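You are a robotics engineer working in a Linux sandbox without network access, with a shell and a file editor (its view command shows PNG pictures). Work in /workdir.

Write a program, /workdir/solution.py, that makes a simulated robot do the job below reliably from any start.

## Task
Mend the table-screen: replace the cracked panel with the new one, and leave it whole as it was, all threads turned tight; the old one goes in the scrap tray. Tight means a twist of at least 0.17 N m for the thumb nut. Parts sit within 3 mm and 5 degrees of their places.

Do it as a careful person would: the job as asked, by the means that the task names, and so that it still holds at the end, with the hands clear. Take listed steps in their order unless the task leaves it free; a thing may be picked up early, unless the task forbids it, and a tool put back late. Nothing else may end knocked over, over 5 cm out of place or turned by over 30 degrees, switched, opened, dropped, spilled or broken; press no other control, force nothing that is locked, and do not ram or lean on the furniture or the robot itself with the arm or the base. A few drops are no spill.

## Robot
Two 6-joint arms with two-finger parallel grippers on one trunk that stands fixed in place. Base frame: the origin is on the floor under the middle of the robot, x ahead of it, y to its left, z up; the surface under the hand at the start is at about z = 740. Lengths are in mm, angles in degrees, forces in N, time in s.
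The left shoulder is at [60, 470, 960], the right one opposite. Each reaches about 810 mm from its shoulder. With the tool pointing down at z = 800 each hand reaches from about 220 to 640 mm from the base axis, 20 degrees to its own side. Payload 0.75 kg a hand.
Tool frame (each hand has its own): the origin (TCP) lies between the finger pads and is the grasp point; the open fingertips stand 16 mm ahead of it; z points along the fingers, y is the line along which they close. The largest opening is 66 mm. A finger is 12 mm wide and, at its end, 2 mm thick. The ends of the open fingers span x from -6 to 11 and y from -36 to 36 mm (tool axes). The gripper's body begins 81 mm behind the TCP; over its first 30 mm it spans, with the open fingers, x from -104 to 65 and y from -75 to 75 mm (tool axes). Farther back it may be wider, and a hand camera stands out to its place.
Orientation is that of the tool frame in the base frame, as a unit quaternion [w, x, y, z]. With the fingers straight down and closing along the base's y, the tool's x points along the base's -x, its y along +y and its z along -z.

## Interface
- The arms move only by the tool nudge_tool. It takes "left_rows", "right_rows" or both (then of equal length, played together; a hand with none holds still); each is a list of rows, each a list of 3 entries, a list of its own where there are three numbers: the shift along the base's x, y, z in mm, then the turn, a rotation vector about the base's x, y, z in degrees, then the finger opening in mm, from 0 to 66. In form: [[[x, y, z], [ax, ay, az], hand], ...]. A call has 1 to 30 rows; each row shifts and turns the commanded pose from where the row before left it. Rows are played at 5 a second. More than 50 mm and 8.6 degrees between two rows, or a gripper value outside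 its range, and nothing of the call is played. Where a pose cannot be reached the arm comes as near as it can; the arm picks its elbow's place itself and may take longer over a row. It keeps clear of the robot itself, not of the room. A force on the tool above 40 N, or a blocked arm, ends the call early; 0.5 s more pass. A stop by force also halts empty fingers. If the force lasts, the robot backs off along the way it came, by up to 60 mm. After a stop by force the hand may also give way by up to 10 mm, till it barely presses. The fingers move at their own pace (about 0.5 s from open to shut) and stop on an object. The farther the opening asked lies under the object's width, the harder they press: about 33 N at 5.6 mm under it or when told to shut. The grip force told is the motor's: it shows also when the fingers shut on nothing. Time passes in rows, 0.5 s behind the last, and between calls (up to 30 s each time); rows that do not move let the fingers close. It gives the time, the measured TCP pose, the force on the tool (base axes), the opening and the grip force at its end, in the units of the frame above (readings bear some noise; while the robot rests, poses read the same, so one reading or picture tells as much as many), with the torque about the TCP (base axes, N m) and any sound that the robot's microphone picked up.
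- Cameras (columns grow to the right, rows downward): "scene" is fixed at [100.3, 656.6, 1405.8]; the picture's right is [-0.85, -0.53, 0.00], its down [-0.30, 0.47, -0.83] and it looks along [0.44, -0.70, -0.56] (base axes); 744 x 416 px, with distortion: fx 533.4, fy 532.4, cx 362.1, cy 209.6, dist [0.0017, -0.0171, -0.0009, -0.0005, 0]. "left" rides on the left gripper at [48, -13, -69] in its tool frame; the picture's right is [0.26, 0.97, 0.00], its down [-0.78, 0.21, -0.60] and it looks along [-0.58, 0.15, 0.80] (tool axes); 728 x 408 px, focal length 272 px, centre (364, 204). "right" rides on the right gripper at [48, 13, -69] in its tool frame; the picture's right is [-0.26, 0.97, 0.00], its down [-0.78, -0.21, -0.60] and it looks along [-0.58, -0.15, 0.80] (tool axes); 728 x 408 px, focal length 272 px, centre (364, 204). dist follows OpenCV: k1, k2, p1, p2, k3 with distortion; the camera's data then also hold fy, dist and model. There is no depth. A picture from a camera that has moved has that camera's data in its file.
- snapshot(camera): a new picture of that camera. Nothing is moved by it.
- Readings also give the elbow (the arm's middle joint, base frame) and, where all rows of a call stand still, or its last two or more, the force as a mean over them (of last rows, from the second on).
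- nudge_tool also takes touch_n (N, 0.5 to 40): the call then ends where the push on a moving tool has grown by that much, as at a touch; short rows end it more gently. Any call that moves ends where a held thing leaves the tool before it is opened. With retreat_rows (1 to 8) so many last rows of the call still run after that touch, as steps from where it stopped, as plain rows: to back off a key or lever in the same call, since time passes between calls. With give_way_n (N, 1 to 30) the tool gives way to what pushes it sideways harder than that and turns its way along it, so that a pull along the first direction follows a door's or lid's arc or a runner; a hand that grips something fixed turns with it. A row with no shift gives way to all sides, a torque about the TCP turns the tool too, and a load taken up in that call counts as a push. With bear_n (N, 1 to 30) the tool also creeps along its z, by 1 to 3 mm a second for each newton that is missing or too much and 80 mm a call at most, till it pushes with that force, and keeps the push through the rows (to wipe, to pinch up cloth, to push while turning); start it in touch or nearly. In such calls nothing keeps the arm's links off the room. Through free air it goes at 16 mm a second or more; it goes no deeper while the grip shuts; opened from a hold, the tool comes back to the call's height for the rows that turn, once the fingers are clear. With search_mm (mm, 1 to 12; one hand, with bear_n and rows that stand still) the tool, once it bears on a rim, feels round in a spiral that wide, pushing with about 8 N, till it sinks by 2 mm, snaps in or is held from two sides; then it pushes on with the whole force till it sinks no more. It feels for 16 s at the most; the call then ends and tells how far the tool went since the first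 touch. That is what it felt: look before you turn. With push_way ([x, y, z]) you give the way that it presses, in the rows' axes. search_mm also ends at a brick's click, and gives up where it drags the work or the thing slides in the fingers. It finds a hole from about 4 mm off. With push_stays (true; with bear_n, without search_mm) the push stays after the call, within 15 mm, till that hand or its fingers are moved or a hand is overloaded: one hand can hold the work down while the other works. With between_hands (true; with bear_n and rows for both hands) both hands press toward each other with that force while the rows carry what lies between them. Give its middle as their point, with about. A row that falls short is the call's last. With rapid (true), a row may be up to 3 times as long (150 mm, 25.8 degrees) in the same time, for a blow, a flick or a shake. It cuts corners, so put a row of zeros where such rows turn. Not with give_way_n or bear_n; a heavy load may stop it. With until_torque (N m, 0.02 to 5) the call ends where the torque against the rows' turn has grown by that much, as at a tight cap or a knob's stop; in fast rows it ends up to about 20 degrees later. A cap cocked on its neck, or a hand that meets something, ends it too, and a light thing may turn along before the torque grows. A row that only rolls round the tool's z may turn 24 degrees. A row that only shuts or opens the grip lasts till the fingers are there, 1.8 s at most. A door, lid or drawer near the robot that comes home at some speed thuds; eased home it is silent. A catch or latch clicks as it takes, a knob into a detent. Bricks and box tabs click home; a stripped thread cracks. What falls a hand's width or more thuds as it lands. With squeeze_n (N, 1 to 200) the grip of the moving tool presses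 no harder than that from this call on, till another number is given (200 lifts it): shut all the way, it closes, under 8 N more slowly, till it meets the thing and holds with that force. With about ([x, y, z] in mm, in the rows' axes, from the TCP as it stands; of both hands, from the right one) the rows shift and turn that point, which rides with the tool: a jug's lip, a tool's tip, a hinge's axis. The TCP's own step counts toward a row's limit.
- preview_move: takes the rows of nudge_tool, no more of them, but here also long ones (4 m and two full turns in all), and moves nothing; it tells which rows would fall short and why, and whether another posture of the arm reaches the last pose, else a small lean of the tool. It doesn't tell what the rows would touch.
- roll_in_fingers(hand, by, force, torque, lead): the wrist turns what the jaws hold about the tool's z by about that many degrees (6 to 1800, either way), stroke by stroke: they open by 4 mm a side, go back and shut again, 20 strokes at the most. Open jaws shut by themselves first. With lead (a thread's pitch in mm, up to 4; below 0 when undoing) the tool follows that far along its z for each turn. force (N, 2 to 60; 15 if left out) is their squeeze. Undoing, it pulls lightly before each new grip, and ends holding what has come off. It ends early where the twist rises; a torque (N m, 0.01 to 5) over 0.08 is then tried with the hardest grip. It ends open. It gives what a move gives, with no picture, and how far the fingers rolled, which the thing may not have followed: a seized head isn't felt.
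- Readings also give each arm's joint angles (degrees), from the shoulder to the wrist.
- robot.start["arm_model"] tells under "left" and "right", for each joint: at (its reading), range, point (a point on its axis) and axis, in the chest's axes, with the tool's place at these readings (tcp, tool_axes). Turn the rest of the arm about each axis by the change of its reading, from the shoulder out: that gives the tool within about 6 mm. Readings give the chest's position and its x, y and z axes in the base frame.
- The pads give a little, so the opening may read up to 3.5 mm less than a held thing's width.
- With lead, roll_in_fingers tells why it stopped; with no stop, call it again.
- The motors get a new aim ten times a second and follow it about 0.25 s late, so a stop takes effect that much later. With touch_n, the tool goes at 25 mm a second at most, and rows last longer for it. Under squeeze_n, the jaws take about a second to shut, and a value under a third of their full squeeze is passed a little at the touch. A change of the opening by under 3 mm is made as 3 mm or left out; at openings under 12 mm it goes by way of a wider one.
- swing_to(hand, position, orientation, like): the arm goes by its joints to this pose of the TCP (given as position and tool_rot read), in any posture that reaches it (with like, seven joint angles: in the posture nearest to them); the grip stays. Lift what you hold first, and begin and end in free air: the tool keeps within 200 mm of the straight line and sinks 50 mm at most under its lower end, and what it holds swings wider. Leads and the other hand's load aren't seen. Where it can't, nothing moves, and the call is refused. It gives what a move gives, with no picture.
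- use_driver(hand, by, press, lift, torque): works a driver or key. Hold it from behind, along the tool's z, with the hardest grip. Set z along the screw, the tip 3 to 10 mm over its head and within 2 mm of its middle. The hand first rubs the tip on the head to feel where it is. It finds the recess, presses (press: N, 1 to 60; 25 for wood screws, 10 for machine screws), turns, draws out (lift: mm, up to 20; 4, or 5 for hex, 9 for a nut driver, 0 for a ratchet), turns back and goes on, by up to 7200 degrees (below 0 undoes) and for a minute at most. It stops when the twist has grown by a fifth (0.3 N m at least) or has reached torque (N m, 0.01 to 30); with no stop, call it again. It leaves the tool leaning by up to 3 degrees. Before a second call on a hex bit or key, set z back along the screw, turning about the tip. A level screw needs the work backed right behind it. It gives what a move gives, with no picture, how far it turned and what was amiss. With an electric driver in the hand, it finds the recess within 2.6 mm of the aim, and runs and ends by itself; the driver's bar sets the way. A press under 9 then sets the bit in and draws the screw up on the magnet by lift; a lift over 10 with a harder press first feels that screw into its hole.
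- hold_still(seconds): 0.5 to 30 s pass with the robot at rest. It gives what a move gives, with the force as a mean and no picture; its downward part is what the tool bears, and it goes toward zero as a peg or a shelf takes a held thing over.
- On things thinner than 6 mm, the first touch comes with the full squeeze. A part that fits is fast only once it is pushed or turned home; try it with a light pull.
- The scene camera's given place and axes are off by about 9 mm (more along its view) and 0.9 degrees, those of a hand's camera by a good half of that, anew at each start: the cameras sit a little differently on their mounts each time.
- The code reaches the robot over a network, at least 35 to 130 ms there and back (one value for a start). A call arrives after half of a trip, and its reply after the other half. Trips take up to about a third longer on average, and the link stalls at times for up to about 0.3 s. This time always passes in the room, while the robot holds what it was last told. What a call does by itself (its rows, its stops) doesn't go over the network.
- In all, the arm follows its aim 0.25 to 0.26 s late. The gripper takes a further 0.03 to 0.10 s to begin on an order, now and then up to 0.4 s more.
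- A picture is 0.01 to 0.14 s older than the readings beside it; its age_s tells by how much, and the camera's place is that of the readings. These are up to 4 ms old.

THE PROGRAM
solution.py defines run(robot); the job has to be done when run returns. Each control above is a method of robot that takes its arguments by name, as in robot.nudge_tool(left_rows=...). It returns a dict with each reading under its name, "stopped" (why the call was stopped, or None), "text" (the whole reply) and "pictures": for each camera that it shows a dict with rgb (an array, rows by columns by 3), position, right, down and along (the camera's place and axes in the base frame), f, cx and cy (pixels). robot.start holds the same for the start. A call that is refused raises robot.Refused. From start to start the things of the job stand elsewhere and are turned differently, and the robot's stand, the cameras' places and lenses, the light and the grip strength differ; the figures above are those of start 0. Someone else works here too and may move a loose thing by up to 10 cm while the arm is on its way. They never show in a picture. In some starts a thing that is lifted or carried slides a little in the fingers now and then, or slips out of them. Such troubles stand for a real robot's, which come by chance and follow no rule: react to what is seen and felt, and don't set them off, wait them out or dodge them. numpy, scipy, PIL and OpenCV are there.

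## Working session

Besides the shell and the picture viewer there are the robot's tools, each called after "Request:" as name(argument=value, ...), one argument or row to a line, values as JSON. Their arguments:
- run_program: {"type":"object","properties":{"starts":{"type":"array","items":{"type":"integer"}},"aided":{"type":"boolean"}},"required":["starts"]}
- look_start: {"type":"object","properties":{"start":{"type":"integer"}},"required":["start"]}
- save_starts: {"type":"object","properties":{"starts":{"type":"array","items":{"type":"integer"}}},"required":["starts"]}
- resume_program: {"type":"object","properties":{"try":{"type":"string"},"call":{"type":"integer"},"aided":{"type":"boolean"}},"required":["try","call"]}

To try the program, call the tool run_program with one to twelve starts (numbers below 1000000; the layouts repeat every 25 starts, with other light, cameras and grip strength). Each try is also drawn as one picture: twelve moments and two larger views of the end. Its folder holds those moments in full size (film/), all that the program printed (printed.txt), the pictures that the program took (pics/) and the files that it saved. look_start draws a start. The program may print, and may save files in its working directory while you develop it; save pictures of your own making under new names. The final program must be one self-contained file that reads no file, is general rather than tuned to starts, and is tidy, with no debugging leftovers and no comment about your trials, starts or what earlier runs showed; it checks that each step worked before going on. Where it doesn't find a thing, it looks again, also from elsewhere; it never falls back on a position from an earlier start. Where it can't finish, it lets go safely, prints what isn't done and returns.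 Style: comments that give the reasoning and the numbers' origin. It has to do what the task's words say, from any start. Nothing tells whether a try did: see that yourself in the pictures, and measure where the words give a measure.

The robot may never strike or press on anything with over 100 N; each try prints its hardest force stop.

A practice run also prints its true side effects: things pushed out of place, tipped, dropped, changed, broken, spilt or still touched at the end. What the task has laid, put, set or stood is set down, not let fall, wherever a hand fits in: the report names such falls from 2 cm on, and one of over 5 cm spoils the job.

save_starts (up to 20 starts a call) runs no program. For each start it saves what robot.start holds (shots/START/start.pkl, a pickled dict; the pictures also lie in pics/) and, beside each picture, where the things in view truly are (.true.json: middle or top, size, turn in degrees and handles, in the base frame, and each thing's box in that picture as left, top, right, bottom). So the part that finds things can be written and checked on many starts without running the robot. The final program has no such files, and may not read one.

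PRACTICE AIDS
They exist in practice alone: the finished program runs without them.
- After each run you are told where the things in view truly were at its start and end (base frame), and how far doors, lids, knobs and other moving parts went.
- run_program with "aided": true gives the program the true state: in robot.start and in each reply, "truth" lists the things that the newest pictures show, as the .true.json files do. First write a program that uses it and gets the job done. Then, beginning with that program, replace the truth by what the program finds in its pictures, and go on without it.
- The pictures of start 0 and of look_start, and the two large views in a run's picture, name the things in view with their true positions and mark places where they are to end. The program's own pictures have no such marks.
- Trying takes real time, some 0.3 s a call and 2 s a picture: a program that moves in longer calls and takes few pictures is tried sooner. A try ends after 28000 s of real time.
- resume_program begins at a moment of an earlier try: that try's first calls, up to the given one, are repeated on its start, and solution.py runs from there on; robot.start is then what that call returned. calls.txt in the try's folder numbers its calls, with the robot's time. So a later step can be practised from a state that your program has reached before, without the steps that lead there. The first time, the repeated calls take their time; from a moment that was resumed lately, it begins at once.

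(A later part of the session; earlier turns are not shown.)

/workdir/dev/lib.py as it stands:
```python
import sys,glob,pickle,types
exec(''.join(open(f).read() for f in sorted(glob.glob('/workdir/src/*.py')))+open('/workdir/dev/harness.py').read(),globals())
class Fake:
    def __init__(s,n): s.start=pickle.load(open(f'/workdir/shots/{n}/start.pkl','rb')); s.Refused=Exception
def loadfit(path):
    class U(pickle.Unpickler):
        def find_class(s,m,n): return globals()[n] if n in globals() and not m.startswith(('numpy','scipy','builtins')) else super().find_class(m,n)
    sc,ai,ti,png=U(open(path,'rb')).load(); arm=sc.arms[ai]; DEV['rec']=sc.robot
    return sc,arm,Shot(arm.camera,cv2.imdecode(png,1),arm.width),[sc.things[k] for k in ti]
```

```bash
cd /workdir && cat src/f_work.py dev/harness.py dev/e7.py dev/common.py dev/e8.py dev/build.sh dev/ll.sh
```

```text
# ---------------------------------------------------------------------------------------------
# Looking, travelling, picking and placing
# ---------------------------------------------------------------------------------------------
def eye_pose(camera, target, heading, pitch, distance):
    """The tool's pose that has the target 20 degrees over the picture's middle, clear of the fingers."""
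    sight = turn(UP * heading) @ turn([0, pitch, 0])
    axes = sight @ turn([0, -20, 0]) @ np.array([[0, 0, 1], [1, 0, 0], [0, 1, 0]])
    return pose(target - distance * sight[:, 0], axes) @ inv(camera.mount)


def room(tool, load, obstacles):
    """The least gap round a hand's solids (tool frame) at this pose, the table included."""
    moving = [(prism, tool @ frame) for prism, frame in load]
    lowest = min(apply(frame, prism.corners)[:, 2].min() for prism, frame in moving)
    return min(clearance(moving, obstacles), lowest - TABLE)


def hand(opening):
    return [(prism, np.eye(4)) for prism in gripper_shape(round(opening))]


def table_grid(middle, half, step=10.0):
    """Places on the table round a point, as far as the arms can reach."""
    x, y = np.meshgrid(*(np.arange(m - h, m + h + 1, step) for m, h in zip(middle, half)))
    return np.c_[x.ravel(), y.ravel(), np.full(x.size, TABLE)][x.ravel() < 650]


class Worker:
    """The two arms among the things."""

    def __init__(self, robot, things):
        self.arms = [Arm(robot, "left"), Arm(robot, "right")]
        self.scene = Scene(robot, self.arms, things)

    def other(self, arm):
        return self.arms[arm is self.arms[0]]

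    def held(self, arm):
        return next((thing for thing in self.scene.things if thing.parent is arm), None)

    def by_nearness(self, point):
        return sorted(self.arms, key=lambda arm: norm(arm.shoulder - point))

    # -- travelling --

    def load(self, arm):
        things = [thing for thing in self.scene.things if thing.rides_on(arm)]
        to_tool = inv(arm.world())
        return hand(arm.width) + [(prism, to_tool @ frame) for prism, frame in self.scene.solids(things)]

    def obstacles(self, arm, *but):
        things = [thing for thing in self.scene.things if not any(map(thing.rides_on, (arm, *but)))]
        return self.scene.solids(things, [self.other(arm)]) + [(PLATFORM, np.eye(4))]

    @staticmethod
    def home(arm):
        """High up on the arm's own side, out of the other arm's way."""
        return pose((240, 330 * arm.side, 1080), DOWN)

    @staticmethod
    def raised(arm, tool, by):
        """The pose so much higher, drawn toward the shoulder as far as the reach demands."""
        tool = shifted(tool, UP * by)
        for _ in range(20):
            if arm.stretch(tool) > REACH:
                inward = (arm.shoulder - tool[:3, 3]) * [1, 1, 0]
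                tool = shifted(tool, 10 * inward / norm(inward))
        return tool

    def route(self, arm, goal):
        """A path to the goal that keeps 25 mm from everything (less only over its ends), or None."""
        here, load, obstacles = arm.world(), self.load(arm), self.obstacles(arm)
        ends = [(tool[:3, 3], room(tool, load, obstacles) - 3) for tool in (here, goal)]

        def clear(q):
            tool = arm.tool_at(q)
            need = min(25, *(gap + 0.15 * norm((tool[:3, 3] - place) * [1, 1, 0.1]) for place, gap in ends))
            return room(tool, load, obstacles) >= need

        def exits(tool):
            """Ways out of a tight spot: up, or first toward the robot, or first back along the fingers."""
            starts = [[], [shifted(tool, (-50, 0, 0))], [tool @ pose(-UP * 50)]]
            ways = [start + [self.raised(arm, (start or [tool])[0], by)] * (by > 0)
                    for start in starts for by in (0, 60, 170)]
            ways = [[arm.posture(stop) for stop in way] for way in ways]
            return [way for way in ways if all(q is not None for q in way)]

        def length(stops):
            return sum(15 + norm((b - a) * [1, 1, 1, 0.3, 0.3, 0.1]) for a, b in zip([arm.q] + stops, stops))

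        end = arm.posture(goal)
        if end is None:
            return None
        ways = [out + middle + over[::-1] + [end] for out in exits(here) for over in exits(goal)
                for middle in ([], [arm.posture(self.home(arm))])]
        legs = {}
        for stops in sorted(ways, key=length):
            path = [arm.q]
            for start, stop in zip([arm.q] + stops, stops):
                key = (*start, *stop)
                if key not in legs:
                    leg = arm.joint_path(start, stop)
                    free = all(clear(q) and clear((q + last) / 2) for q, last in zip(leg, [start] + leg))
                    legs[key] = leg if free else None
                if legs[key] is None:
                    break
                path += legs[key]
            else:
                return path[1:]
        return None

    def travel(self, arm, goal):
        path = self.route(arm, goal)
        if path is None:
            raise Trouble(f"the {arm.name} arm has no free way to {np.round(goal[:3, 3])}")
        arm.follow(path)

    def retire(self, arm):
        if norm(between(arm.world(), self.home(arm))) > 30:
            self.travel(arm, self.home(arm))

    # -- looking --

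    def face(self, arm, target, heading=0.0, pitch=52.0, distance=340.0, keep_out=()):
        """Take the hand to where it sees the target as nearly like this as it can. False if nowhere."""
        load, obstacles = self.load(arm), self.obstacles(arm) + list(keep_out)
        changes = product((0, 15, -15, 30, -30, 50, -50, 75, -75), (0, 10, -10, 22), (0, 50, -50, 110))
        for change in sorted(changes, key=lambda c: norm(np.divide(c, (25, 12, 60)))):
            tool = eye_pose(arm.camera, target, *np.add((heading, pitch, distance), change))
            if (arm.stretch(tool) < REACH and room(tool, load, obstacles) > 35
                    and arm.posture(tool) is not None):
                path = self.route(arm, tool)
                if path is not None:
                    arm.follow(path)
                    return True
        return False

    @staticmethod
    def good_side(thing):
        """The heading from which to look at a thing: a thin plate shows best from 45 degrees."""
        return wrap(yaw_of(thing.world()) + 45, 90) if thing.breadth < 5 else 0.0

    def spot(self, arm, thing, near=None):
        """Seek a thing on the table from where the hand is. Gives its likely place and if it is sure."""
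        shot = self.scene.shoot(arm)
        places = table_grid((420, 0), (220, 650), 14) if near is None else table_grid(near[:2], (140, 140))
        where, area, shown = self.scene.guess(arm, shot, thing, places)
        if area < 60:
            return None, False
        found = shown > 0.85 and self.scene.confirm(arm, shot, thing, where)
        if found:
            self.scene.note_table(arm, shot)
        return apply(thing.world() if found else where, thing.middle), found

    def search(self, thing):
        """Find a thing on the table: where it is thought to be, and else along the whole table."""
        hint, aims = None, []
        if thing.placed():
            hint, heading = apply(thing.world(), thing.middle), self.good_side(thing)
            aims = [(hint, wrap(heading + more, 135)) for more in (0, 45, -45)]
        thing.parent = thing.pose = None
        aims += [(np.array([400, y, TABLE + 50]), 0) for y in (0, 250, -250, 450, -450)]
        for count, (target, heading) in enumerate(aims):
            arms = sorted(self.by_nearness(target), key=lambda arm: self.held(arm) is not None)
            near = hint if count == 0 else None
            # What is glimpsed at a picture's edge is then looked at squarely.
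            for _ in range(2):
                arm = next((arm for arm in arms if self.make_way(arm) and self.face(arm, target, heading)), None)
                if arm is None:
                    break
                near, found = self.spot(arm, thing, near)
                if found and norm(near - target) < 90:
                    return arm
                thing.pose = None
                if near is None:
                    break
                target = near
        raise Trouble(f"the {thing.name} is nowhere to be seen")

    def make_way(self, arm):
        """Send the other arm home, if it is free to go."""
        if self.held(self.other(arm)) is None:
            self.retire(self.other(arm))
        return True

    def see(self, arm, *things):
        """Look at these things and at all that they stand on. Raises Trouble if they aren't there."""
        roots = list(dict.fromkeys(thing.root() for thing in things))
        if not self.scene.look(arm, *roots):
            raise Trouble(f"the {' or the '.join(root.name for root in roots)} isn't seen where it should be")

    def locate(self, arm, thing, distance=300.0):
        """Make sure of where a thing is, with this arm if it can, as someone may have moved it."""
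        root = thing.root()
        self.make_way(arm)
        if root.placed():
            self.scene.loosen(root, on_table(3, 2))
            if (self.face(arm, apply(root.world(), root.middle), self.good_side(root), distance=distance)
                    and self.scene.look(arm, root)):
                self.scene.note_table(arm, self.scene.shot)
                return
        self.search(root)
        self.make_way(arm)

    # -- picking and placing --

    def reach_round(self, arm, thing, grip, opening, heights):
        """Bring the open fingers down round a thing, looking at it from each of these heights."""
        self.make_way(arm)
        arm.grip(opening)
        for count, height in enumerate(heights):
            goal = thing.world() @ grip @ pose(-UP * height)
            if count == 0:
                self.travel(arm, goal)
            else:
                arm.line(goal, 60)
            self.scene.loosen(thing.root(), on_table(2, 1))
            self.see(arm, thing)
        arm.line(thing.world() @ grip, 40)
        arm.settle(thing.world() @ grip, 1.0)

    def clasp(self, arm, thing, width, force=200):
        """Shut the fingers on a thing, which reads up to 3.5 mm thinner than it is."""
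        arm.grip(0, force)
        if not width - 4.5 < arm.width < width + 2:
            raise Trouble(f"the fingers shut to {arm.width} mm on the {thing.name}")

    def take(self, arm, thing, grip):
        """From now on, reckon the pose of a thing in the fingers from the hand's."""
        self.scene.hand_over(thing, arm, [1, 1, 1, 1, 1, 1])
        # The pads centre the thing between them and turn it square to themselves.
        twist = turn_of(thing.pose[:3, :3] @ grip[:3, :3]) * [0, 1, 0]
        thing.pose = pose(apply(thing.pose, grip[:3, 3]) * [1, 0, 1], turn(twist)) @ inv(grip)

    def bring(self, arm, where):
        """The tool's pose that has the held thing there."""
        return where @ inv(self.held(arm).pose)

    def rise(self, arm, by, speed=80.0):
        arm.line(shifted(arm.world(), UP * by), speed, learn=self.held(arm) is None)

    @staticmethod
    def back_off(arm, by):
        arm.line(arm.world() @ pose(-UP * by), 80)

    def bare_gap(self):
        """For each cell of the table's map, the way to the nearest one that isn't known to be bare."""
        return 10 * cv2.distanceTransform(np.uint8(self.scene.bare > 0.5), cv2.DIST_L2, 5) - 5

    def on_bare(self, gaps, points):
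        cell = (points[..., :2] - self.scene.cells[0, 0, :2]) / 10
        return map_coordinates(gaps, np.moveaxis(cell, -1, 0), order=1)


# ---- development harness ----
import pickle, time, os, sys
np.set_printoptions(precision=2,suppress=True,linewidth=220)
class Rec:
    def __init__(s,robot,n=0): s.r=robot; s.start=robot.start; s.Refused=robot.Refused; s.n=n; s.time=robot.start.get('time',0); s.truth=robot.start.get('truth')
    def __getattr__(s,name):
        if name.startswith('_') or name=='r': raise AttributeError(name)
        def call(**k):
            s.n+=1; r=getattr(s.r,name)(**k); s.time=r.get('time',s.time); s.last=r
            if r.get('truth'): s.truth=r['truth']
            CALLS.append((s.n,name,{a:b for a,b in k.items()},{a:b for a,b in r.items() if a not in('pictures','text','truth')},[l for l in r['text'].split('\n') if not l.startswith(('left','right','time:','chest'))]))
            return r
        return call
    def __getstate__(s): return dict(n=s.n,time=s.time)
    def __setstate__(s,d): s.__dict__.update(d)
AB={'left thumb nut':'nutL','right thumb nut':'nutR','cracked panel':'old','new panel':'new','scrap tray':'tray'}
CALLS=[]; LAGS=[]; DEV={}
def log(*a):
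    with open('log.txt','a') as f: print(f"[{DEV['rec'].n} {DEV['rec'].time:.0f}s]",*a,file=f)
def short(M): return f"({M[0,3]:.1f},{M[1,3]:.1f},{M[2,3]:.1f}|{' '.join('%.1f'%v for v in turn_of(M[:3,:3]))})"
def truth(name):
    t=DEV['rec'].truth or []; t=t if isinstance(t,list) else t['things']
    return [(x['centre'],x.get('yaw'),x.get('tilt')) for x in t if x['name']==name and 'centre' in x]
def overlay(scene,arm,shot,things,text=''):
    im=np.uint8(shot.rgb).copy(); o,own=scene.outline(arm,shot,things)
    if len(own):
        way,found=shot.find_edges(o,2)
        for p,w,f in zip(o.pixels,way,found): cv2.circle(im,tuple(np.int32(p*16)),14,(0,0,255) if f and abs(w)<1.2 else (255,0,0),-1,cv2.LINE_AA,4)
    cv2.putText(im,text,(4,400),0,.42,(255,255,0),1,cv2.LINE_AA); return im
_fit=Scene.fit
def fit_logged(self,arm,shot,things,*a,**k):
    n=DEV['rec'].n; DEV['k']=DEV.get('k',0)+1; tag=f"{n:04d}_{DEV['k']%100:02d}{arm.name[0]}"
    if DEV.get('dump',True):
        keep=self.__dict__.pop('shot',None)
        pickle.dump((self,self.arms.index(arm),[self.things.index(t) for t in things],cv2.imencode('.png',np.uint8(shot.rgb))[1]),open(f'L{tag}.pkl','wb'))
        self.shot=keep
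    t=time.process_time(); sh=_fit(self,arm,shot,things,*a,**k)
    txt=('%.2f ' if sh else 'FAIL %.2f ')%self.share+' '.join(f"{AB.get(t.name,t.name)}:{v:.2f}/{self.seen[t]:.0f}" for t,v in self.shares.items() if self.seen[t]>0)
    if DEV.get('verbose',True): log('  fit',arm.name[0],txt,f's{self.surprise:.1f}',*[f'{AB.get(t.name,t.name)}{short(t.pose)}' for t in things if not isinstance(t.parent,Thing)])
    cv2.imwrite(f'L{tag}.jpg',overlay(self,arm,shot,things,tag+' '+txt)[...,::-1],[1,88]); return sh
Scene.fit=fit_logged
_follow=Arm.follow
def follow_logged(self,path,*a,**k):
    _follow(self,path,*a,**k)
    if DEV.get('moves'): log('  move',self.name[0],len(path),'miss',between(self.tool_at(path[-1]),self.world()))
Arm.follow=follow_logged
def finish(): pickle.dump((CALLS,LAGS),open('calls.pkl','wb'))
def checkpoint(obj,name):
    sc=getattr(obj,'scene',obj); keep=sc.__dict__.pop('shot',None)
    pickle.dump(obj,open(f'ck_{name}.pkl','wb')); sc.shot=keep; log('CHECKPOINT',name)
def restore(robot,path):
    class U(pickle.Unpickler):
        def find_class(s,m,n): return globals()[n] if n in globals() and not m.startswith(('numpy','scipy','builtins')) else super().find_class(m,n)
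    obj=U(open(path,'rb')).load(); rec=getattr(obj,'scene',obj).robot
    if robot is not None: rec.r=robot; rec.start=robot.start; rec.Refused=robot.Refused; rec.truth=robot.start.get('truth')
    DEV['rec']=rec; return obj
def register():
    import types
    m=sys.modules['solmod']=types.ModuleType('solmod')
    for n,c in list(globals().items()):
        if isinstance(c,type) and c.__module__==__name__: c.__module__='solmod'; setattr(m,n,c)
def run(robot):
    register()
    try: exp(robot)
    except Exception as e:
        import traceback; log(traceback.format_exc()); print('CRASH',repr(e)[:150])
    finally: finish()

def report(job,*names):
    log('EST',*[f"{t.name}{short(t.world())}" for t in job.scene.things if t.placed() and t.name in names])

def report(job):
    log('EST',*[f"{AB.get(t.name,t.name)}{short(t.world())}" for t in job.scene.things if t.placed() and t.parent is None and t.name not in('leaflet','holder')])
def begin(robot):
    if robot.start.get('time',0)>0:
        job=restore(robot,open('/workdir/dev/resume.txt').read().strip())
        job.__dict__.setdefault('surveyed',True); job.__dict__.setdefault('tight',set())
    else:
        robot=DEV['rec']=Rec(robot); job=Job(robot); job.calibrate()
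    return job
def exp(robot):
    job=begin(robot)
    for k in range(60):
        step=job.next_step()
        if step is None: break
        checkpoint(job,f"{DEV['rec'].n}"); log('STEP',step[0].__name__,*[getattr(a,'name','') for a in step[1:]])
        try: step[0](*step[1:])
        except SystemError: checkpoint(job,f"{DEV['rec'].n}"); raise
    report(job)
def report(job):
    log('EST',*[f"{AB.get(t.name,t.name)}{short(t.world())}" for t in job.scene.things if t.placed() and t.parent is None and t.name not in('leaflet','holder')])
def begin(robot):
    if robot.start.get('time',0)>0:
        job=restore(robot,open('/workdir/dev/resume.txt').read().strip())
        job.__dict__.setdefault('surveyed',True); job.__dict__.setdefault('tight',set())
    else:
        robot=DEV['rec']=Rec(robot); job=Job(robot); job.calibrate()
    return job
def report(job):
    log('EST',*[f"{AB.get(t.name,t.name)}{short(t.world())}" for t in job.scene.things if t.placed() and t.parent is None and t.name not in('leaflet','holder')])
def begin(robot):
    if robot.start.get('time',0)>0:
        job=restore(robot,open('/workdir/dev/resume.txt').read().strip())
        job.__dict__.setdefault('surveyed',True); job.__dict__.setdefault('tight',set())
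    else:
        robot=DEV['rec']=Rec(robot); job=Job(robot); job.calibrate()
    return job
def exp(robot):
    job=begin(robot); nut=job.nuts[0]; arm=job.nut_arm(nut); rec=DEV['rec']
    def st(tag):
        r=rec.last; log(tag,'q7 %.1f aim %.1f twist %.3f w %.1f'%(arm.q[5],arm.aim[5],arm.twist,arm.width),r[arm.name+'_wrist_force'],CALLS[-1][4][:1],truth('thumb nut')[:1],truth('table screen stand'))
    for stroke in range(2):
        job.clasp(arm,nut,NUT_WIDE); st('clasp')
        s=arm.roll(arm.spin*STROKE,step=8,until_torque=0.08); st('run')
        if s: break
        job.wind_back(arm,nut,arm.spin); log('h',job.nut_height(nut))
    for k in range(24):
        arm.roll(arm.aim[5]+arm.spin*3)
        st('step')
        if abs(arm.twist)>0.4: break
#!/bin/bash
# dev build: library + harness + experiment
cd /workdir; cat src/*.py dev/harness.py $1 > solution.py; python3 -m py_compile solution.py
#!/bin/bash
# ll.sh start [n]: tail of newest log, without routine lines
cd /workdir; d=$(ls -d runs/*_start$1 | tail -1); echo $d; grep -v "^  File\|^    \|CHECKP" $d/log.txt | cut -c1-170 | grep -v "stroke [1-5]\|fit . \(0.[89]\|1.0\)" | tail -${2:-40}
```

```bash
cd /workdir && sed -n 1,290p src/g_job.py
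```

```text
# ---------------------------------------------------------------------------------------------
# The job
# ---------------------------------------------------------------------------------------------
FINGERTIP = np.array([3.5, 0, TIP])  # the middle of the shut fingers' ends
NUT_GRIP = pose((0, 0, TIP + 3.5), DOWN)  # fingertips just under the nut's twelve-sided head
NUT_WIDE, RAIL_WIDE, POST_WIDE, PANEL_WIDE = 25.0, 24.0, 21.5, 6.0
NUT_OPEN, RAIL_OPEN, PANEL_OPEN = 36, 44, 30
NUT_FREE = 158.0  # six turns of 1 mm over the rail the nut leaves the thread
STROKE = 168.0    # the last joint turns this far either way


def edge_grips(height, offsets, leans):
    """Grips across an upright plate with the fingertips at this height, the most upright first.

    The hand leans within the plate's plane, which gives it up to 100 mm more reach. Its camera
    is kept on the upper side.
    """
    choices = sorted(product(offsets, leans, (1, -1)), key=lambda c: 1.5 * c[0] + c[1])
    return [pose((0, side * offset, height), turn([-side * lean, 0, 0]) @ turn(UP * 90 * side) @ DOWN)
            @ pose(-FINGERTIP) for offset, lean, side in choices]


RAIL_GRIPS = edge_grips(3.5, (0,), (0, 10, 20, 30))
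POST_GRIPS = edge_grips(95, (79,), (60, 70))
PANEL_GRIPS = edge_grips(PANEL_HIGH - 25, (0, 15, 30), (0, 10, 20, 30))
PANEL_OUT = POST_TOP - BASE_TOP  # the panel is out of its grooves when it has risen so far
RAIL_OUT = STUD_TOP - POST_TOP   # and the rail off the studs
HALF_TURN = upright(0, 0, 0, 180)


class Job(Worker):
    def __init__(self, robot):
        self.stand = Thing("screen", stand_shape(), yaws=range(-81, 90, 9))
        self.rail = Thing("rail", rail_shape())
        self.nuts = [Thing(f"{side} thumb nut", nut_shape(), yaws=[0]) for side in ("left", "right")]
        self.old = Thing("cracked panel", panel_shape())
        self.new = Thing("new panel", panel_shape(), pose(UP * HOLDER_FLOOR), range(0, 180, 6))
        self.holder = Thing("holder", holder_shape())
        self.tray = Thing("scrap tray", tray_shape())
        self.leaflet = Thing("leaflet", leaflet_shape())
        super().__init__(robot, [self.stand, self.rail, *self.nuts, self.old, self.new,
                                 self.holder, self.tray, self.leaflet])
        self.seats = {self.rail: pose(UP * POST_TOP), self.old: pose(UP * BASE_TOP), self.new: pose(UP * BASE_TOP),
                      self.nuts[0]: pose((0, STUD_Y, RAIL_TOP)), self.nuts[1]: pose((0, -STUD_Y, RAIL_TOP))}
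        for thing in (self.rail, self.old, *self.nuts):
            self.scene.put(thing, self.stand, self.seats[thing], [0.1, 0.1, 0.1, 0.3, 0.3, 0.15])
        self.scene.put(self.holder, self.new, np.eye(4), [0.01] * 6)
        self.screen_home, self.surveyed, self.tight = None, False, set()

    # -- survey --

    def calibrate(self):
        """Find each camera's true mount from its own fingers, seen wide and half open."""
        start = self.scene.robot.start
        for arm in self.arms:
            shots = [(start["pictures"][arm.name]["rgb"], arm.width)]
            arm.swing(arm.posture(self.home(arm)))
            for opening in (24, 50):
                arm.grip(opening)
                shots.append((self.scene.robot.snapshot(camera=arm.name)["pictures"][arm.name]["rgb"], arm.width))
            arm.grip(66)
            arm.camera.calibrate(shots)

    def survey(self):
        scene, stand = self.scene, self.stand
        first = self.search(stand)
        scene.put(self.leaflet, None, stand.world(), [0.01] * 6)
        # Each arm sees the screen from two sides, which tells how far its joints' readings are off.
        # These pictures also show the bare table before the screen, and where to seek the rest.
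        hints = {self.tray: (0, None), self.new: (0, None)}
        for arm in (first, self.other(first)):
            for aim, heading, pitch in (((-90, 0, 40), -80 * arm.side, 50), (stand.middle, 0, 70)):
                self.make_way(arm)
                if self.face(arm, apply(stand.world(), aim), heading, pitch, 360) and scene.look(arm, stand):
                    scene.note_table(arm, scene.shot)
                    for thing, (best, _) in hints.items():
                        where, area, shown = scene.guess(arm, scene.shot, thing, table_grid((420, 0), (220, 650), 16))
                        if area * shown > best:
                            hints[thing] = area * shown, where
        self.screen_home = stand.world()
        scene.put(self.leaflet, None, self.screen_home, [0.01] * 6)
        for thing, (_, where) in hints.items():
            thing.pose = where
            self.search(thing)
        # Wherever the screen stands, there is table.
        scene.bare[stand.shape[0].gap(apply(inv(stand.world()), scene.cells + UP * 10)) < 25] = 1
        self.surveyed = True

    # -- reach --

    def strain(self):
        """How far the arms have to stretch at most, for the nuts and the panels' ways out and in."""
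        top = self.stand.world() @ pose(UP * (POST_TOP + 14))
        arms = [self.by_nearness(thing.world()[:3, 3])[0] for thing in (self.tray, self.holder)]
        return max([min(arm.stretch(top @ grip) for grip in PANEL_GRIPS) for arm in arms]
                   + [self.nut_arm(nut).stretch(self.over_stud(nut)) for nut in self.nuts])

    def parking_plan(self):
        """Places for the parts that are still to come off or are in a hand, or None.

        Where room is scarce, the long rail has to have the first pick.
        """
        hands = {}
        for thing in (*self.nuts, self.rail):
            if thing.parent in self.arms:
                hands[thing] = thing.parent, inv(thing.pose) if thing is self.rail else NUT_GRIP
            elif thing.parent is self.old.parent is self.stand:
                hands[thing] = self.rail_hand() if thing is self.rail else (self.nut_arm(thing), NUT_GRIP)
        for order in (list(hands), list(hands)[::-1]):
            plan, taken = {}, []
            for thing in order:
                arm, grip = hands[thing]
                where = plan[thing] = self.parking(arm, thing, grip, taken)
                if where is None:
                    break
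                taken += [(prism, where) for prism in thing.shape]
                taken += [(prism, where @ grip) for prism in gripper_shape(RAIL_OPEN) if prism.middle[2] > 0]
            else:
                return plan
        return None

    def choose(self, thing, grips, places, opening, arms=None, but=()):
        """The first arm and grip that can have a thing at all these poses, with room for the hand."""
        for arm in arms or self.by_nearness(places[0][:3, 3]):
            obstacles = self.scene.solids([other for other in self.scene.things
                                           if not any(map(other.rides_on, (thing, *but, *self.arms)))])
            for spare, grip in product((25, 0), grips):
                tools = [place @ grip for place in places]
                if (all(arm.stretch(tool) < REACH - spare for tool in tools)
                        and all(arm.posture(tool) is not None for tool in tools)
                        and all(room(tool, hand(opening), obstacles) > 2 for tool in tools)):
                    return arm, grip
        raise Trouble(f"no grip on the {thing.name} is within reach")

    def working_place(self):
        """The nearest place for the screen at which the arms reach all of it, with 8 mm to spare."""
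        stand, here = self.stand, self.stand.world()
        others = self.scene.solids([thing for thing in self.scene.things
                                    if not thing.rides_on(stand) and thing is not self.leaflet])
        square = upright(*here[:3, 3], yaw_of(self.screen_home))
        try:
            for shift in sorted(product(range(-140, 51, 10), range(-100, 101, 10), [0]), key=norm):
                stand.pose = shifted(square, shift)
                way = [(stand.shape[2], shifted(square, np.multiply(shift, part))) for part in (0.5, 1)]
                if self.strain() < REACH - 8 and clearance(way, others, 8) >= 8 and self.parking_plan() is not None:
                    return stand.pose
        finally:
            stand.pose = here
        raise Trouble("there is no place where the arms reach all of the screen")

    def move_screen(self, where):
        """Slide the screen over the table by one of its posts."""
        stand = self.stand
        arms = self.by_nearness(self.tray.world()[:3, 3])
        arm, grip = self.choose(stand, POST_GRIPS, [stand.world(), where], RAIL_OPEN, arms)
        self.locate(arm, stand)
        self.reach_round(arm, stand, grip, RAIL_OPEN, (50,))
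        self.clasp(arm, stand, POST_WIDE)
        self.take(arm, stand, grip)
        # Only the place and the turn about the vertical are changed, so the base stays flat.
        for _ in range(3):
            here = stand.world()
            slide = upright(*where[:2, 3], 0, yaw_of(where)) @ inv(upright(*here[:2, 3], 0, yaw_of(here)))
            # The screen's drag holds the soft arm back, so it is aimed 6 mm beyond.
            way = (where - here)[:3, 3] * [1, 1, 0]
            if norm(way) < 4:
                break
            arm.line(shifted(slide @ arm.world(), 6 * way / norm(way)), 30, learn=False)
            self.scene.loosen(stand, on_table(1, 2))
            self.see(arm, stand)
            log('slid', short(stand.world()))
        self.leave(arm)

    def leave(self, arm):
        """Let go of a thing that stands on the table, back off and see that it stands there."""
        thing = self.held(arm)
        where = thing.world()
        arm.relax()
        arm.grip(RAIL_OPEN)
        self.scene.put(thing, None, upright(*where[:2, 3], TABLE, yaw_of(where)), on_table(3, 2))
        self.back_off(arm, 50)
        self.see(arm, thing)

    def parking(self, arm, thing, grip, taken):
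        """The best pose on bare table at which this hand can set a thing down, or None."""
        scene, gaps = self.scene, self.bare_gap()
        # Beyond the tray the table may end, and a wooden floor looks just like it.
        x, y = scene.cells[..., 0], scene.cells[..., 1]
        places = scene.cells[(gaps > 15) & (x < self.screen_home[0, 3] + 30)
                             & (y > self.tray.world()[1, 3]) & (y < self.holder.world()[1, 3] + 170)]
        others = [other for other in scene.things if other is not thing and other.parent not in self.arms]
        obstacles = scene.solids(others) + taken + [(PLATFORM, np.eye(4))]
        outline = np.concatenate([prism.points[::12] for prism in thing.shape] + [apply(grip, [(3, 25, TIP), (3, -25, TIP)])])
        palm = np.array(list(product(np.linspace(-104, 65, 6), np.linspace(-75, 75, 6), [-81])))
        options = []
        for yaw in (0, 90, 180, -90) if thing is self.rail else range(0, 360, 45):
            # All places are first judged at once, by a few points of the thing and the hand.
            turned = upright(0, 0, 0, yaw)
            wrist = apply(turned @ grip, (0, 0, -arm.hand_length)) + UP * 60
            edge = self.on_bare(gaps, places[:, None] + apply(turned, outline)).min(1)
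            fit = np.flatnonzero((edge > 6) & (norm(places + wrist - arm.shoulder, axis=1) < REACH - 10))
            points = places[fit, None] + apply(turned, np.r_[outline, apply(grip, palm)])
            free = np.min([prism.gap(apply(inv(frame), points)).min(1) for prism, frame in obstacles], 0)
            cost = (norm(places[fit] - thing.world()[:3, 3], axis=1)
                    + 8 * np.maximum(20 - edge[fit], 0) + 8 * np.maximum(25 - free, 0))
            options += [(cost[k], *places[fit[k]], yaw) for k in np.flatnonzero(free > 10)]
        for _, *place in sorted(options):
            where = upright(*place)
            solids = [(prism, where) for prism in thing.shape] + [(prism, where @ grip) for prism in gripper_shape(RAIL_OPEN)]
            if clearance(solids, obstacles, 10) >= 10 and arm.posture(where @ grip) is not None:
                return where
        return None

    def park(self, arm):
        thing = self.held(arm)
        if thing in self.nuts:
            thing.pose = pose(thing.pose[:3, 3], inv(NUT_GRIP)[:3, :3])  # a round thing has no turn of its own
        plan = self.parking_plan()
        if plan is None:
            raise Trouble(f"there is no bare place for the {thing.name}")
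        where = plan[thing]
        log('park at', short(where))
        self.travel(arm, shifted(self.bring(arm, where), UP * 45))
        arm.line(shifted(self.bring(arm, where), UP * 8), 60)
        # The soft arm presses with only 3 N when it is told to go 10 mm too deep.
        arm.line(shifted(self.bring(arm, where), -UP * 10), 25, learn=False)
        log('touch at', short(thing.world()))
        if thing.world()[2, 3] < TABLE - 6:
            self.scene.bare[norm(self.scene.cells - where[:3, 3], axis=2) < 60] = 0
            self.rise(arm, 55)
            raise Trouble(f"there is no table under the {thing.name}")
        self.leave(arm)

    # -- nuts --

    def nut_pose(self, arm, nut):
        """The grip on a nut with the hand turned as it is."""
        return upright(*nut.world()[:3, 3], yaw_of(arm.world() @ pose(axes=DOWN))) @ NUT_GRIP

    def nut_height(self, nut):
        return (inv(self.stand.world()) @ nut.world())[2, 3]

    def over_stud(self, nut):
        """The hand's pose with the nut 12 mm over the tip of its stud."""
        return self.stand.world() @ shifted(self.seats[nut], UP * 25) @ NUT_GRIP

    def nut_arm(self, nut):
        return min(self.arms, key=lambda arm: arm.stretch(self.over_stud(nut)))

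    def wind_back(self, arm, nut, way):
        """Open, turn the hand back for a stroke this way round, and centre it on the nut anew."""
        arm.grip(NUT_OPEN)
        arm.roll(-way * STROKE)
        # Each stroke drags the light screen along by about 1 mm and half a degree.
        self.scene.loosen(self.stand, on_table(2, 2))
        self.scene.loosen(nut, [0, 0, 0, 0.1, 0.1, 1])
        self.see(arm, nut)
        arm.settle(self.nut_pose(arm, nut), 0.9)

    def unscrew(self, nut):
        arm = self.nut_arm(nut)
        way = -arm.spin
        self.locate(arm, nut)
        self.reach_round(arm, nut, NUT_GRIP, NUT_OPEN, (30,))
        for count in range(14):
            self.wind_back(arm, nut, way)
            free = self.nut_height(nut) > NUT_FREE - 1 and count >= 6
            log('stroke', count, '%.2f' % self.nut_height(nut), short(self.stand.pose))
            self.clasp(arm, nut, NUT_WIDE, 200 if self.nut_height(nut) < RAIL_TOP + 0.5 else 12)
            arm.roll(way * STROKE)
            if free:
                break
        else:
            raise Trouble(f"the {nut.name} doesn't come off")
        self.clasp(arm, nut, NUT_WIDE)
        self.scene.put(nut, arm, inv(NUT_GRIP), [1.5, 1.5, 0.01, 1, 1, 1.5])
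        self.rise(arm, 19, 30)
        self.see(arm, nut, self.stand)
        return arm

    # -- rail and panels --

    def rail_hand(self):
        where = self.stand.world() @ self.seats[self.rail]
        return self.choose(self.rail, RAIL_GRIPS, [where, shifted(where, UP * 55)], RAIL_OPEN, but=self.nuts)

    def lift_rail(self):
        rail = self.rail
        arm, grip = self.rail_hand()
        self.locate(arm, rail)
```

```bash
cd /workdir && sed -n 290,560p src/g_job.py
```

```text
        self.locate(arm, rail)
        self.reach_round(arm, rail, grip, RAIL_OPEN, (50,))
        self.clasp(arm, rail, RAIL_WIDE)
        self.take(arm, rail, grip)
        self.rise(arm, 45, 30)
        self.see(arm, rail, self.stand)
        return arm

    def pull_old(self):
        old = self.old
        where = old.world()
        arms = self.by_nearness(self.tray.world()[:3, 3])[:1]
        arm, grip = self.choose(old, PANEL_GRIPS, [where, shifted(where, UP * (PANEL_OUT + 12))], PANEL_OPEN, arms)
        self.locate(arm, self.tray)
        self.locate(arm, old)
        self.reach_round(arm, old, grip, PANEL_OPEN, (50,))
        self.clasp(arm, old, PANEL_WIDE)
        self.take(arm, old, grip)
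        self.rise(arm, PANEL_OUT + 12, 40)
        return arm

    def laying(self, arm, low, slope, flip):
        """The tool's poses for laying the held panel in the tray with the fingers at this slope.

        The panel's far edge is set on the tray's floor. Then the fingers open, its near edge
        lies on the lower one, and that takes it down and slips out so low over the floor.
        """
        tray = self.tray.world()
        side = tray @ upright(0, 0, 0, 90 * np.sign(tray[:3, 1] @ (arm.shoulder - tray[:3, 3])))
        foot, outward = side @ pose((-71, 0, TRAY_FLOOR + 3)), side[:3, 0]
        tool = self.bring(arm, foot @ pose(axes=turn([0, 90 - slope, 0])) @ flip)
        tips = apply(inv(foot) @ tool, FINGERTIP + np.outer([1, -1], [0, RAIL_OPEN / 2, 0]))
        x, _, z = tips[tips[:, 2].argmin()]
        down = (np.sqrt((PANEL_HIGH - 8) ** 2 - low ** 2) - x) * outward + (low - z) * UP
        # On the way the hand gives up its lean within the panel's plane, so that it gets lower.
        lean = np.degrees(np.arctan(tool[2, 0] / tool[2, 2]))
        steps = [(0, 0, 0), (0.5, 0, 0), (1, 0, 0), (1, 20, 0), (1, 22, 20), (1, 26, 60)]
        return [shifted(tool, down * part + outward * out + UP * up) @ pose(FINGERTIP, turn([0, lean * part, 0]))
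                @ pose(-FINGERTIP) for part, out, up in steps]

    def scrap_old(self, arm):
        tray, old = self.tray, self.old
        obstacles = self.obstacles(arm, tray) + [(prism, tray.world()) for prism in tray.shape[1:]]
        for manner in product(range(18, 50, 6), range(35, 71, 5), (np.eye(4), HALF_TURN)):
            way = self.laying(arm, *manner)
            if (all(room(tool, hand(RAIL_OPEN), obstacles) > 6 for tool in way)
                    and all(arm.posture(tool) is not None for tool in way + [shifted(way[0], UP * 50)])):
                break
        else:
            raise Trouble("the hand has no room over the scrap tray")
        log('laying', manner[:2], [round(room(tool, hand(44), obstacles)) for tool in way])
        self.travel(arm, shifted(way[0], UP * 50))
        self.scene.loosen(tray, on_table(2, 1))
        log('tray seen', self.scene.look(arm, tray))
        way = self.laying(arm, *manner)
        arm.line(way[0], 40, learn=False)
        log('foot', short(inv(tray.world()) @ old.world()))
        self.scene.put(old, tray, inv(tray.world()) @ self.lying(old.world()), [8, 0.3, 0.3, 0.5, 8, 8])
        arm.grip(RAIL_OPEN)
        for tool in (way[2], way[3], way[5]):
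            arm.line(tool, 40, learn=False)
        self.locate(arm, tray)
        log('lies', short(old.pose), self.scene.shares[old])

    @staticmethod
    def lying(leaning):
        """The pose of a leaning panel when it has sunk flat about its lower edge."""
        flat = leaning[:3, 2] * [1, 1, 0]
        flat /= norm(flat)
        face = UP * np.sign(leaning[2, 0])
        return pose((*leaning[:2, 3], TABLE + TRAY_FLOOR + 3), np.c_[face, np.cross(flat, face), flat])

    def fetch(self, thing, grips, opening, width, entry):
        """Pick up the new panel or the rail, by a grip with which the hand can also set it in."""
        self.locate(self.by_nearness(thing.world()[:3, 3])[0], thing)
        where, seat = thing.world(), self.stand.world() @ self.seats[thing]
        options = []
        for flip in (np.eye(4), HALF_TURN):
            places = [where, shifted(where, UP * 60), seat @ flip, shifted(seat, UP * (entry + 14)) @ flip]
            with suppress(Trouble):
                arm, grip = self.choose(thing, grips, places, opening)
                roll = arm.posture(where @ grip)[5] - arm.posture(seat @ flip @ grip)[5]
                options.append((arm.stretch(where @ grip) + 3 * tilt_of(grip) + abs(roll) / 10, arm, grip))
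        if not options:
            raise Trouble(f"no grip on the {thing.name} is within reach")
        _, arm, grip = min(options, key=lambda option: option[0])
        self.reach_round(arm, thing, grip, opening, (60,))
        self.clasp(arm, thing, width)
        if self.holder.parent is thing:
            self.scene.hand_over(self.holder, None, on_table(3, 2))
        self.take(arm, thing, grip)
        self.rise(arm, 45, 30)
        return arm

    def seat_for(self, arm, thing):
        """The thing's seat, turned whichever way round the hand reaches better."""
        seats = [self.seats[thing] @ flip for flip in (np.eye(4), HALF_TURN)]
        return min(seats, key=lambda seat: arm.stretch(self.bring(arm, self.stand.world() @ seat)))

    def watch(self, arm, thing, seat, heading):
        """Have the other hand's camera look on while this one sets a thing in."""
        helper = self.other(arm)
        down = self.bring(arm, self.stand.world() @ seat)
        keep_out = [(prism, down) for prism in gripper_shape(RAIL_OPEN)]
        target = apply(self.stand.world(), (0, 0, POST_TOP + 10))
        if not self.face(helper, target, yaw_of(self.stand.world()) + heading * arm.side, 30, 250, keep_out):
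            raise Trouble(f"the {helper.name} arm finds no place to look from")
        self.see(helper, thing, self.stand)

    def miss(self, thing, seat):
        """How far a held thing is from its seat, in the screen's axes."""
        return between(seat, inv(self.stand.world()) @ thing.world())

    def set_in(self, arm, entry):
        """Lower the held rail or panel into its seat, which it first meets at this height over it."""
        thing, stand, helper = self.held(arm), self.stand, self.other(arm)
        seat = self.seat_for(arm, thing)

        def over(height):
            return self.bring(arm, stand.world() @ shifted(seat, UP * height))

        self.make_way(arm)
        self.travel(arm, over(entry + 14))
        self.scene.loosen(thing, [2, 2, 1, 1, 1, 1])
        self.scene.loosen(stand, on_table(2, 1))
        for heading in (15, 65):
            self.watch(arm, thing, seat, heading)
            log('miss', self.miss(thing, seat))
        for attempt in range(6):
            arm.settle(over(entry + 4), 0.6, 4)
            self.see(helper, thing, stand)
            log('hover', self.miss(thing, seat))
            arm.settle(over(entry + 4), 0.6, 4)
            log('settled', self.miss(thing, seat))
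            arm.line(over(entry - 6), 12, learn=False)
            log('lowered', self.miss(thing, seat))
            self.scene.loosen(thing, [1, 1, 0.5, 0.3, 0.5, 0.5])
            self.scene.loosen(stand, on_table(0.7, 0.5))
            self.see(helper, thing, stand)
            log('seen', self.miss(thing, seat))
            if self.miss(thing, seat)[5] < entry - 3:
                break
        else:
            raise Trouble(f"the {thing.name} doesn't go in")
        arm.line(over(-2), 30, learn=False)
        self.scene.loosen(thing, [1, 1, 0.5, 0.3, 0.5, 0.5])
        self.scene.loosen(stand, on_table(2, 1))
        self.see(helper, thing, stand)
        log('down', self.miss(thing, seat))
        arm.grip(RAIL_OPEN)
        self.scene.put(thing, stand, seat, [0.3, 0.3, 0.3, 0.4, 0.6, 1])
        self.rise(arm, 50)
        self.see(helper, stand)
        log('free', self.miss(thing, seat))

    # -- nuts, going on --

    def fetch_nut(self, nut):
        arm = self.nut_arm(nut)
        self.locate(arm, nut, 220)
        where = nut.pose = upright(*nut.pose[:3, 3], 0)
        grips = [upright(0, 0, 0, yaw) @ NUT_GRIP for yaw in (0, 45, -45, 90, -90, 135, -135, 180)]
        arm, grip = self.choose(nut, grips, [where, shifted(where, UP * 60)], RAIL_OPEN, [arm])
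        self.reach_round(arm, nut, grip, RAIL_OPEN, (45, 20))
        self.clasp(arm, nut, NUT_WIDE)
        self.take(arm, nut, grip)
        nut.pose = pose(nut.pose[:3, 3], inv(NUT_GRIP)[:3, :3])
        self.rise(arm, 40)

    def start_nut(self, arm):
        """Slip the held nut over the tip of its stud, and give it a first turn under light pressure."""
        nut, stand = self.held(arm), self.stand

        def over(height):
            place = apply(stand.world() @ self.seats[nut], UP * (height - RAIL_TOP))
            return self.bring(arm, upright(*place, yaw_of(nut.world())))

        self.make_way(arm)
        self.travel(arm, self.over_stud(nut))
        self.scene.loosen(stand, on_table(2, 1))
        self.scene.loosen(nut, [1, 1, 0, 1, 1, 1])
        self.see(arm, nut, stand)
        arm.roll(-arm.spin * STROKE)
        self.see(arm, nut, stand)
        for attempt in range(6):
            arm.settle(over(STUD_TOP + 4), 0.8, 2)
            self.see(arm, nut, stand)
            log('hover', self.miss(nut, self.seats[nut]))
            arm.settle(over(STUD_TOP + 4), 0.5, 4)
            log('settled', self.miss(nut, self.seats[nut]))
            arm.line(over(NUT_FREE - 5), 12, learn=False, ease=False)
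            log('lowered', self.miss(nut, self.seats[nut]))
            self.scene.loosen(stand, on_table(0.7, 0.5))
            self.scene.loosen(nut, [1, 1, 0, 0.3, 0.3, 1])
            self.see(arm, nut, stand)
            log('seen', self.miss(nut, self.seats[nut]))
            if self.nut_height(nut) < STUD_TOP - 3:
                break
        else:
            raise Trouble(f"the {nut.name} doesn't go onto its stud")
        arm.roll(arm.spin * STROKE)
        log('turned', self.miss(nut, self.seats[nut]), arm.twist)
        arm.relax()
        self.scene.put(nut, stand, shifted(self.seats[nut], UP * 5), [0.1, 0.1, 0.1, 0.3, 0.3, 2])

    def screw_down(self, nut):
        arm = self.nut_arm(nut)
        for count in range(14):
            self.wind_back(arm, nut, arm.spin)
            height = self.nut_height(nut)
            log('stroke', count, '%.2f' % height, short(self.stand.pose))
            if height < RAIL_TOP + 1.6:
                raise SystemError('near the seat')
            self.clasp(arm, nut, NUT_WIDE, 12)
            if height > NUT_FREE - 0.5:
                arm.line(shifted(arm.world(), -UP * 6), 20, learn=False, ease=False)
            arm.roll(arm.spin * STROKE)
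            if height > NUT_FREE - 0.5:
                arm.relax()

    # -- the order of the work --

    def next_step(self):
        """What is due now, judged by where the parts are: a method and its arguments, or None."""
        stand, rail, old, new = self.stand, self.rail, self.old, self.new
        if not self.surveyed:
            return self.survey,
        for arm in self.arms:
            thing = self.held(arm)
            if thing is old:
                return self.scrap_old, arm
            if thing is new:
                return self.set_in, arm, PANEL_OUT
            if thing is rail and new.parent is stand:
                return self.set_in, arm, RAIL_OUT
            if thing in self.nuts and new.parent is rail.parent is stand:
                return self.start_nut, arm
            if thing is not None:
                return self.park, arm
        loose = [nut for nut in self.nuts if nut not in self.tight]
        if loose and self.strain() > REACH - 1:
            return self.draw_near,
        if old.parent is stand:
            for nut in self.nuts:
                if nut.parent is stand:
                    return (self.draw_near,) if self.parking_plan() is None else (self.unscrew, nut)
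            return (self.lift_rail,) if rail.parent is stand else (self.pull_old,)
        if new.parent is not stand:
            return self.fetch, new, PANEL_GRIPS, PANEL_OPEN, PANEL_WIDE, PANEL_OUT
        if rail.parent is not stand:
            return self.fetch, rail, RAIL_GRIPS, RAIL_OPEN, RAIL_WIDE, RAIL_OUT
        for nut in loose:
            return (self.screw_down if nut.parent is stand else self.fetch_nut), nut
        away = between(self.screen_home, stand.world())
        if norm(away[3:]) > 25 or norm(away[:3]) > 10:
            return self.move_screen, self.screen_home
        return None

    def draw_near(self):
        self.move_screen(self.working_place())
```

```bash
cd /workdir && cat runs/027_start0/log.txt | cut -c1-230 | head -40; grep -h "stroke [01]" runs/02[01]_start*/log.txt | cut -c1-120; cat dev/plantest.py; cat runs/027_start0/printed.txt | tail
```

```text
[332 736s] clasp q7 168.0 aim 167.9 twist 0.010 w 23.4 [1.3, -0.7, -0.6] [] [([435.0, 123.0, 900.0], -45.0, 0)] [([434.0, 35.0, 823.0], -91.0, 0)]
[333 743s] run q7 2.9 aim 2.9 twist 0.110 w 22.2 [-4.4, 3.8, 0.4] ['stopped in row 22 (left hand): the torque grew by the amount asked; the commanded pose is now the measured one'] [([438.0, 123.0, 900.0], 159.0, 0)] [([436.0, 36.
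[334 744s] step q7 2.0 aim -0.1 twist -0.160 w 22.2 [1.2, -1.0, 0.5] [] [([438.0, 123.0, 900.0], 158.0, 0)] [([436.0, 36.0, 823.0], -92.0, 0)]
[335 745s] step q7 -0.8 aim -3.1 twist -0.175 w 22.2 [0.0, 0.0, 0.9] [] [([438.0, 124.0, 899.0], 156.0, 0)] [([436.0, 36.0, 823.0], -92.0, 0)]
[336 746s] step q7 -3.6 aim -6.1 twist -0.212 w 22.1 [0.7, -0.7, 0.3] [] [([439.0, 124.0, 899.0], 154.0, 0)] [([436.0, 36.0, 822.0], -92.0, 0)]
[337 746s] step q7 -6.7 aim -9.1 twist -0.257 w 22.1 [-1.4, 0.4, -0.1] [] [([439.0, 124.0, 899.0], 152.0, 0)] [([436.0, 36.0, 822.0], -92.0, 0)]
[338 747s] step q7 -9.4 aim -12.1 twist -0.245 w 22.1 [0.7, -1.4, 1.2] [] [([439.0, 124.0, 899.0], 150.0, 0)] [([436.0, 36.0, 822.0], -92.0, 0)]
[339 748s] step q7 -12.1 aim -15.1 twist -0.286 w 22.1 [0.1, 0.1, 0.0] [] [([439.0, 124.0, 899.0], 148.0, 0)] [([436.0, 36.0, 822.0], -92.0, 0)]
[340 749s] step q7 -15.5 aim -18.1 twist -0.217 w 22.1 [1.9, -2.0, 1.6] [] [([439.0, 124.0, 899.0], 145.0, 0)] [([432.0, 36.0, 822.0], -95.0, 0)]
[341 750s] step q7 -18.8 aim -21.1 twist -0.173 w 22.1 [-0.7, 0.7, -0.1] [] [([439.0, 124.0, 899.0], 142.0, 0)] [([428.0, 37.0, 822.0], -97.0, 0)]
[342 750s] step q7 -22.1 aim -24.1 twist -0.183 w 22.1 [-0.1, -1.3, 0.6] [] [([439.0, 124.0, 899.0], 139.0, 0)] [([423.0, 37.0, 822.0], -100.0, 0)]
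[343 751s] step q7 -25.1 aim -27.1 twist -0.131 w 22.1 [-1.4, 1.4, -0.3] [] [([439.0, 124.0, 899.0], 136.0, 0)] [([419.0, 39.0, 822.0], -103.0, 0)]
[344 752s] step q7 -28.5 aim -30.1 twist -0.129 w 22.1 [1.1, -0.5, 0.6] [] [([439.0, 124.0, 899.0], 133.0, 0)] [([415.0, 40.0, 822.0], -106.0, 0)]
[345 753s] step q7 -31.2 aim -33.1 twist -0.154 w 22.1 [2.1, -1.1, 1.2] [] [([439.0, 124.0, 899.0], 130.0, 0)] [([411.0, 41.0, 822.0], -108.0, 0)]
[346 753s] step q7 -34.7 aim -36.1 twist -0.150 w 22.1 [-6.3, 5.1, -0.1] [] [([438.0, 125.0, 899.0], 127.0, 0)] [([405.0, 43.0, 823.0], -112.0, 0)]
[347 754s] step q7 -37.6 aim -39.1 twist -0.171 w 22.1 [-3.2, 1.8, -0.1] [] [([438.0, 125.0, 899.0], 124.0, 0)] [([402.0, 45.0, 822.0], -114.0, 0)]
[348 755s] step q7 -40.5 aim -42.1 twist -0.123 w 22.1 [-4.7, 4.7, 0.3] [] [([438.0, 125.0, 899.0], 121.0, 0)] [([398.0, 47.0, 823.0], -117.0, 0)]
[349 756s] step q7 -43.4 aim -45.1 twist -0.150 w 22.1 [-5.9, 4.6, 0.2] [] [([438.0, 125.0, 899.0], 118.0, 0)] [([394.0, 49.0, 823.0], -120.0, 0)]
[350 756s] step q7 -47.0 aim -48.1 twist -0.094 w 22.2 [-7.3, 7.4, 0.2] [] [([437.0, 125.0, 900.0], 115.0, 0)] [([389.0, 51.0, 823.0], -123.0, 0)]
[351 757s] step q7 -49.5 aim -51.1 twist -0.192 w 22.2 [-3.2, 3.2, 0.3] [] [([437.0, 125.0, 899.0], 112.0, 0)] [([386.0, 54.0, 823.0], -126.0, 0)]
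[352 758s] step q7 -52.6 aim -54.1 twist -0.114 w 22.2 [-7.3, 5.9, 0.1] [] [([437.0, 125.0, 899.0], 109.0, 0)] [([382.0, 56.0, 823.0], -129.0, 0)]
[353 759s] step q7 -55.4 aim -57.1 twist -0.141 w 22.2 [-7.4, 6.6, 0.7] [] [([437.0, 125.0, 899.0], 107.0, 0)] [([379.0, 59.0, 822.0], -131.0, 0)]
[354 760s] step q7 -59.2 aim -60.1 twist -0.085 w 22.2 [-7.7, 6.8, -0.4] [] [([436.0, 125.0, 900.0], 103.0, 0)] [([374.0, 63.0, 823.0], -135.0, 0)]
[355 760s] step q7 -61.4 aim -63.1 twist -0.166 w 22.2 [-6.4, 7.5, -0.8] [] [([436.0, 125.0, 900.0], 100.0, 0)] [([371.0, 65.0, 823.0], -137.0, 0)]
[356 761s] step q7 -64.6 aim -66.1 twist -0.127 w 22.2 [-3.8, 3.8, 0.6] [] [([436.0, 125.0, 900.0], 97.0, 0)] [([369.0, 69.0, 823.0], -140.0, 0)]
[357 762s] step q7 -67.7 aim -69.1 twist -0.140 w 22.2 [-7.3, 6.0, 0.1] [] [([436.0, 124.0, 899.0], 94.0, 0)] [([365.0, 72.0, 823.0], -144.0, 0)]
[57 128s] stroke 0 151.81 (430.3,34.0,740.0|-0.1 0.0 -0.8)
[62 138s] stroke 1 152.75 (430.4,33.9,740.1|-0.1 0.0 -0.9)
[58 162s] stroke 0 151.82 (386.2,91.0,740.2|-0.0 0.0 -2.0)
[63 173s] stroke 1 152.49 (386.3,90.7,740.3|-0.0 0.0 -2.1)
[61 137s] stroke 0 152.28 (431.9,-47.0,739.9|-0.0 0.0 -0.6)
[67 148s] stroke 1 153.33 (432.0,-47.1,739.9|0.0 0.0 -0.6)
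exec(open('/workdir/dev/lib.py').read())
import json
def true_things(n):
    T={}
    for f in glob.glob(f'/workdir/shots/{n}/pics/*.true.json'):
        for t in json.load(open(f))['things']:
            if 'centre' in t: T[t['name']]=t
    return T
def log(*a): pass
def setup(n):
    job=Job(Fake(n)); T=true_things(n); sc=job.scene
    s=T['table screen stand']['centre']
    sc.put(job.stand,None,upright(s[0],s[1],740,0),[1]*6); job.screen_home=job.stand.world(); sc.put(job.leaflet,None,job.screen_home,[1]*6)
    t=T['new panel']; sc.put(job.new,None,upright(*t['centre'][:2],748,t['yaw']+90),[1]*6)
    t=T['scrap tray']; sc.put(job.tray,None,upright(*t['centre'][:2],740,t['yaw']+90),[1]*6)
    c=sc.cells; bare=(c[...,0]>s[0]-207)&(c[...,1]>s[1]-350)&(c[...,1]<s[1]+385)&(c[...,0]<s[0]+65)
    for prism,frame in sc.solids([job.tray,job.holder]):
        if prism.corners[:,2].min()<4: bare&=prism.gap(apply(inv(frame),c+[0,0,3.5]))>5
    sc.bare=np.float32(bare)
    for arm in job.arms: arm.q=arm.posture(job.home(arm))
    return job
if __name__=='__main__':
  for n in map(int,sys.argv[1:]):
    job=setup(n); sc=job.scene; t0=time.time(); out=[n,tuple(job.stand.pose[:2,3].round().astype(int).tolist())]
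    try:
        w=job.stand.pose if job.strain()<REACH-3 and job.parking_plan() is not None else job.working_place(); h=job.stand.pose; a,g=job.choose(job.stand,POST_GRIPS,[h,w],RAIL_OPEN,job.arms[::-1]); out+=[a.name[0],round(tilt_of(g))]; out+=['->',(w[:2,3]-job.stand.pose[:2,3]).round(),f'{time.time()-t0:.1f}s']; job.stand.pose=w
        for t,p in job.parking_plan().items(): out+=[t.name[:5],(job.rail_hand()[0] if t is job.rail else job.nut_arm(t)).name[0],(p[:2,3]-w[:2,3]).round(),round(yaw_of(p))]
    except Exception as e: out+=[repr(e)]
    print(*out,f'{time.time()-t0:.1f}s',flush=True)
```

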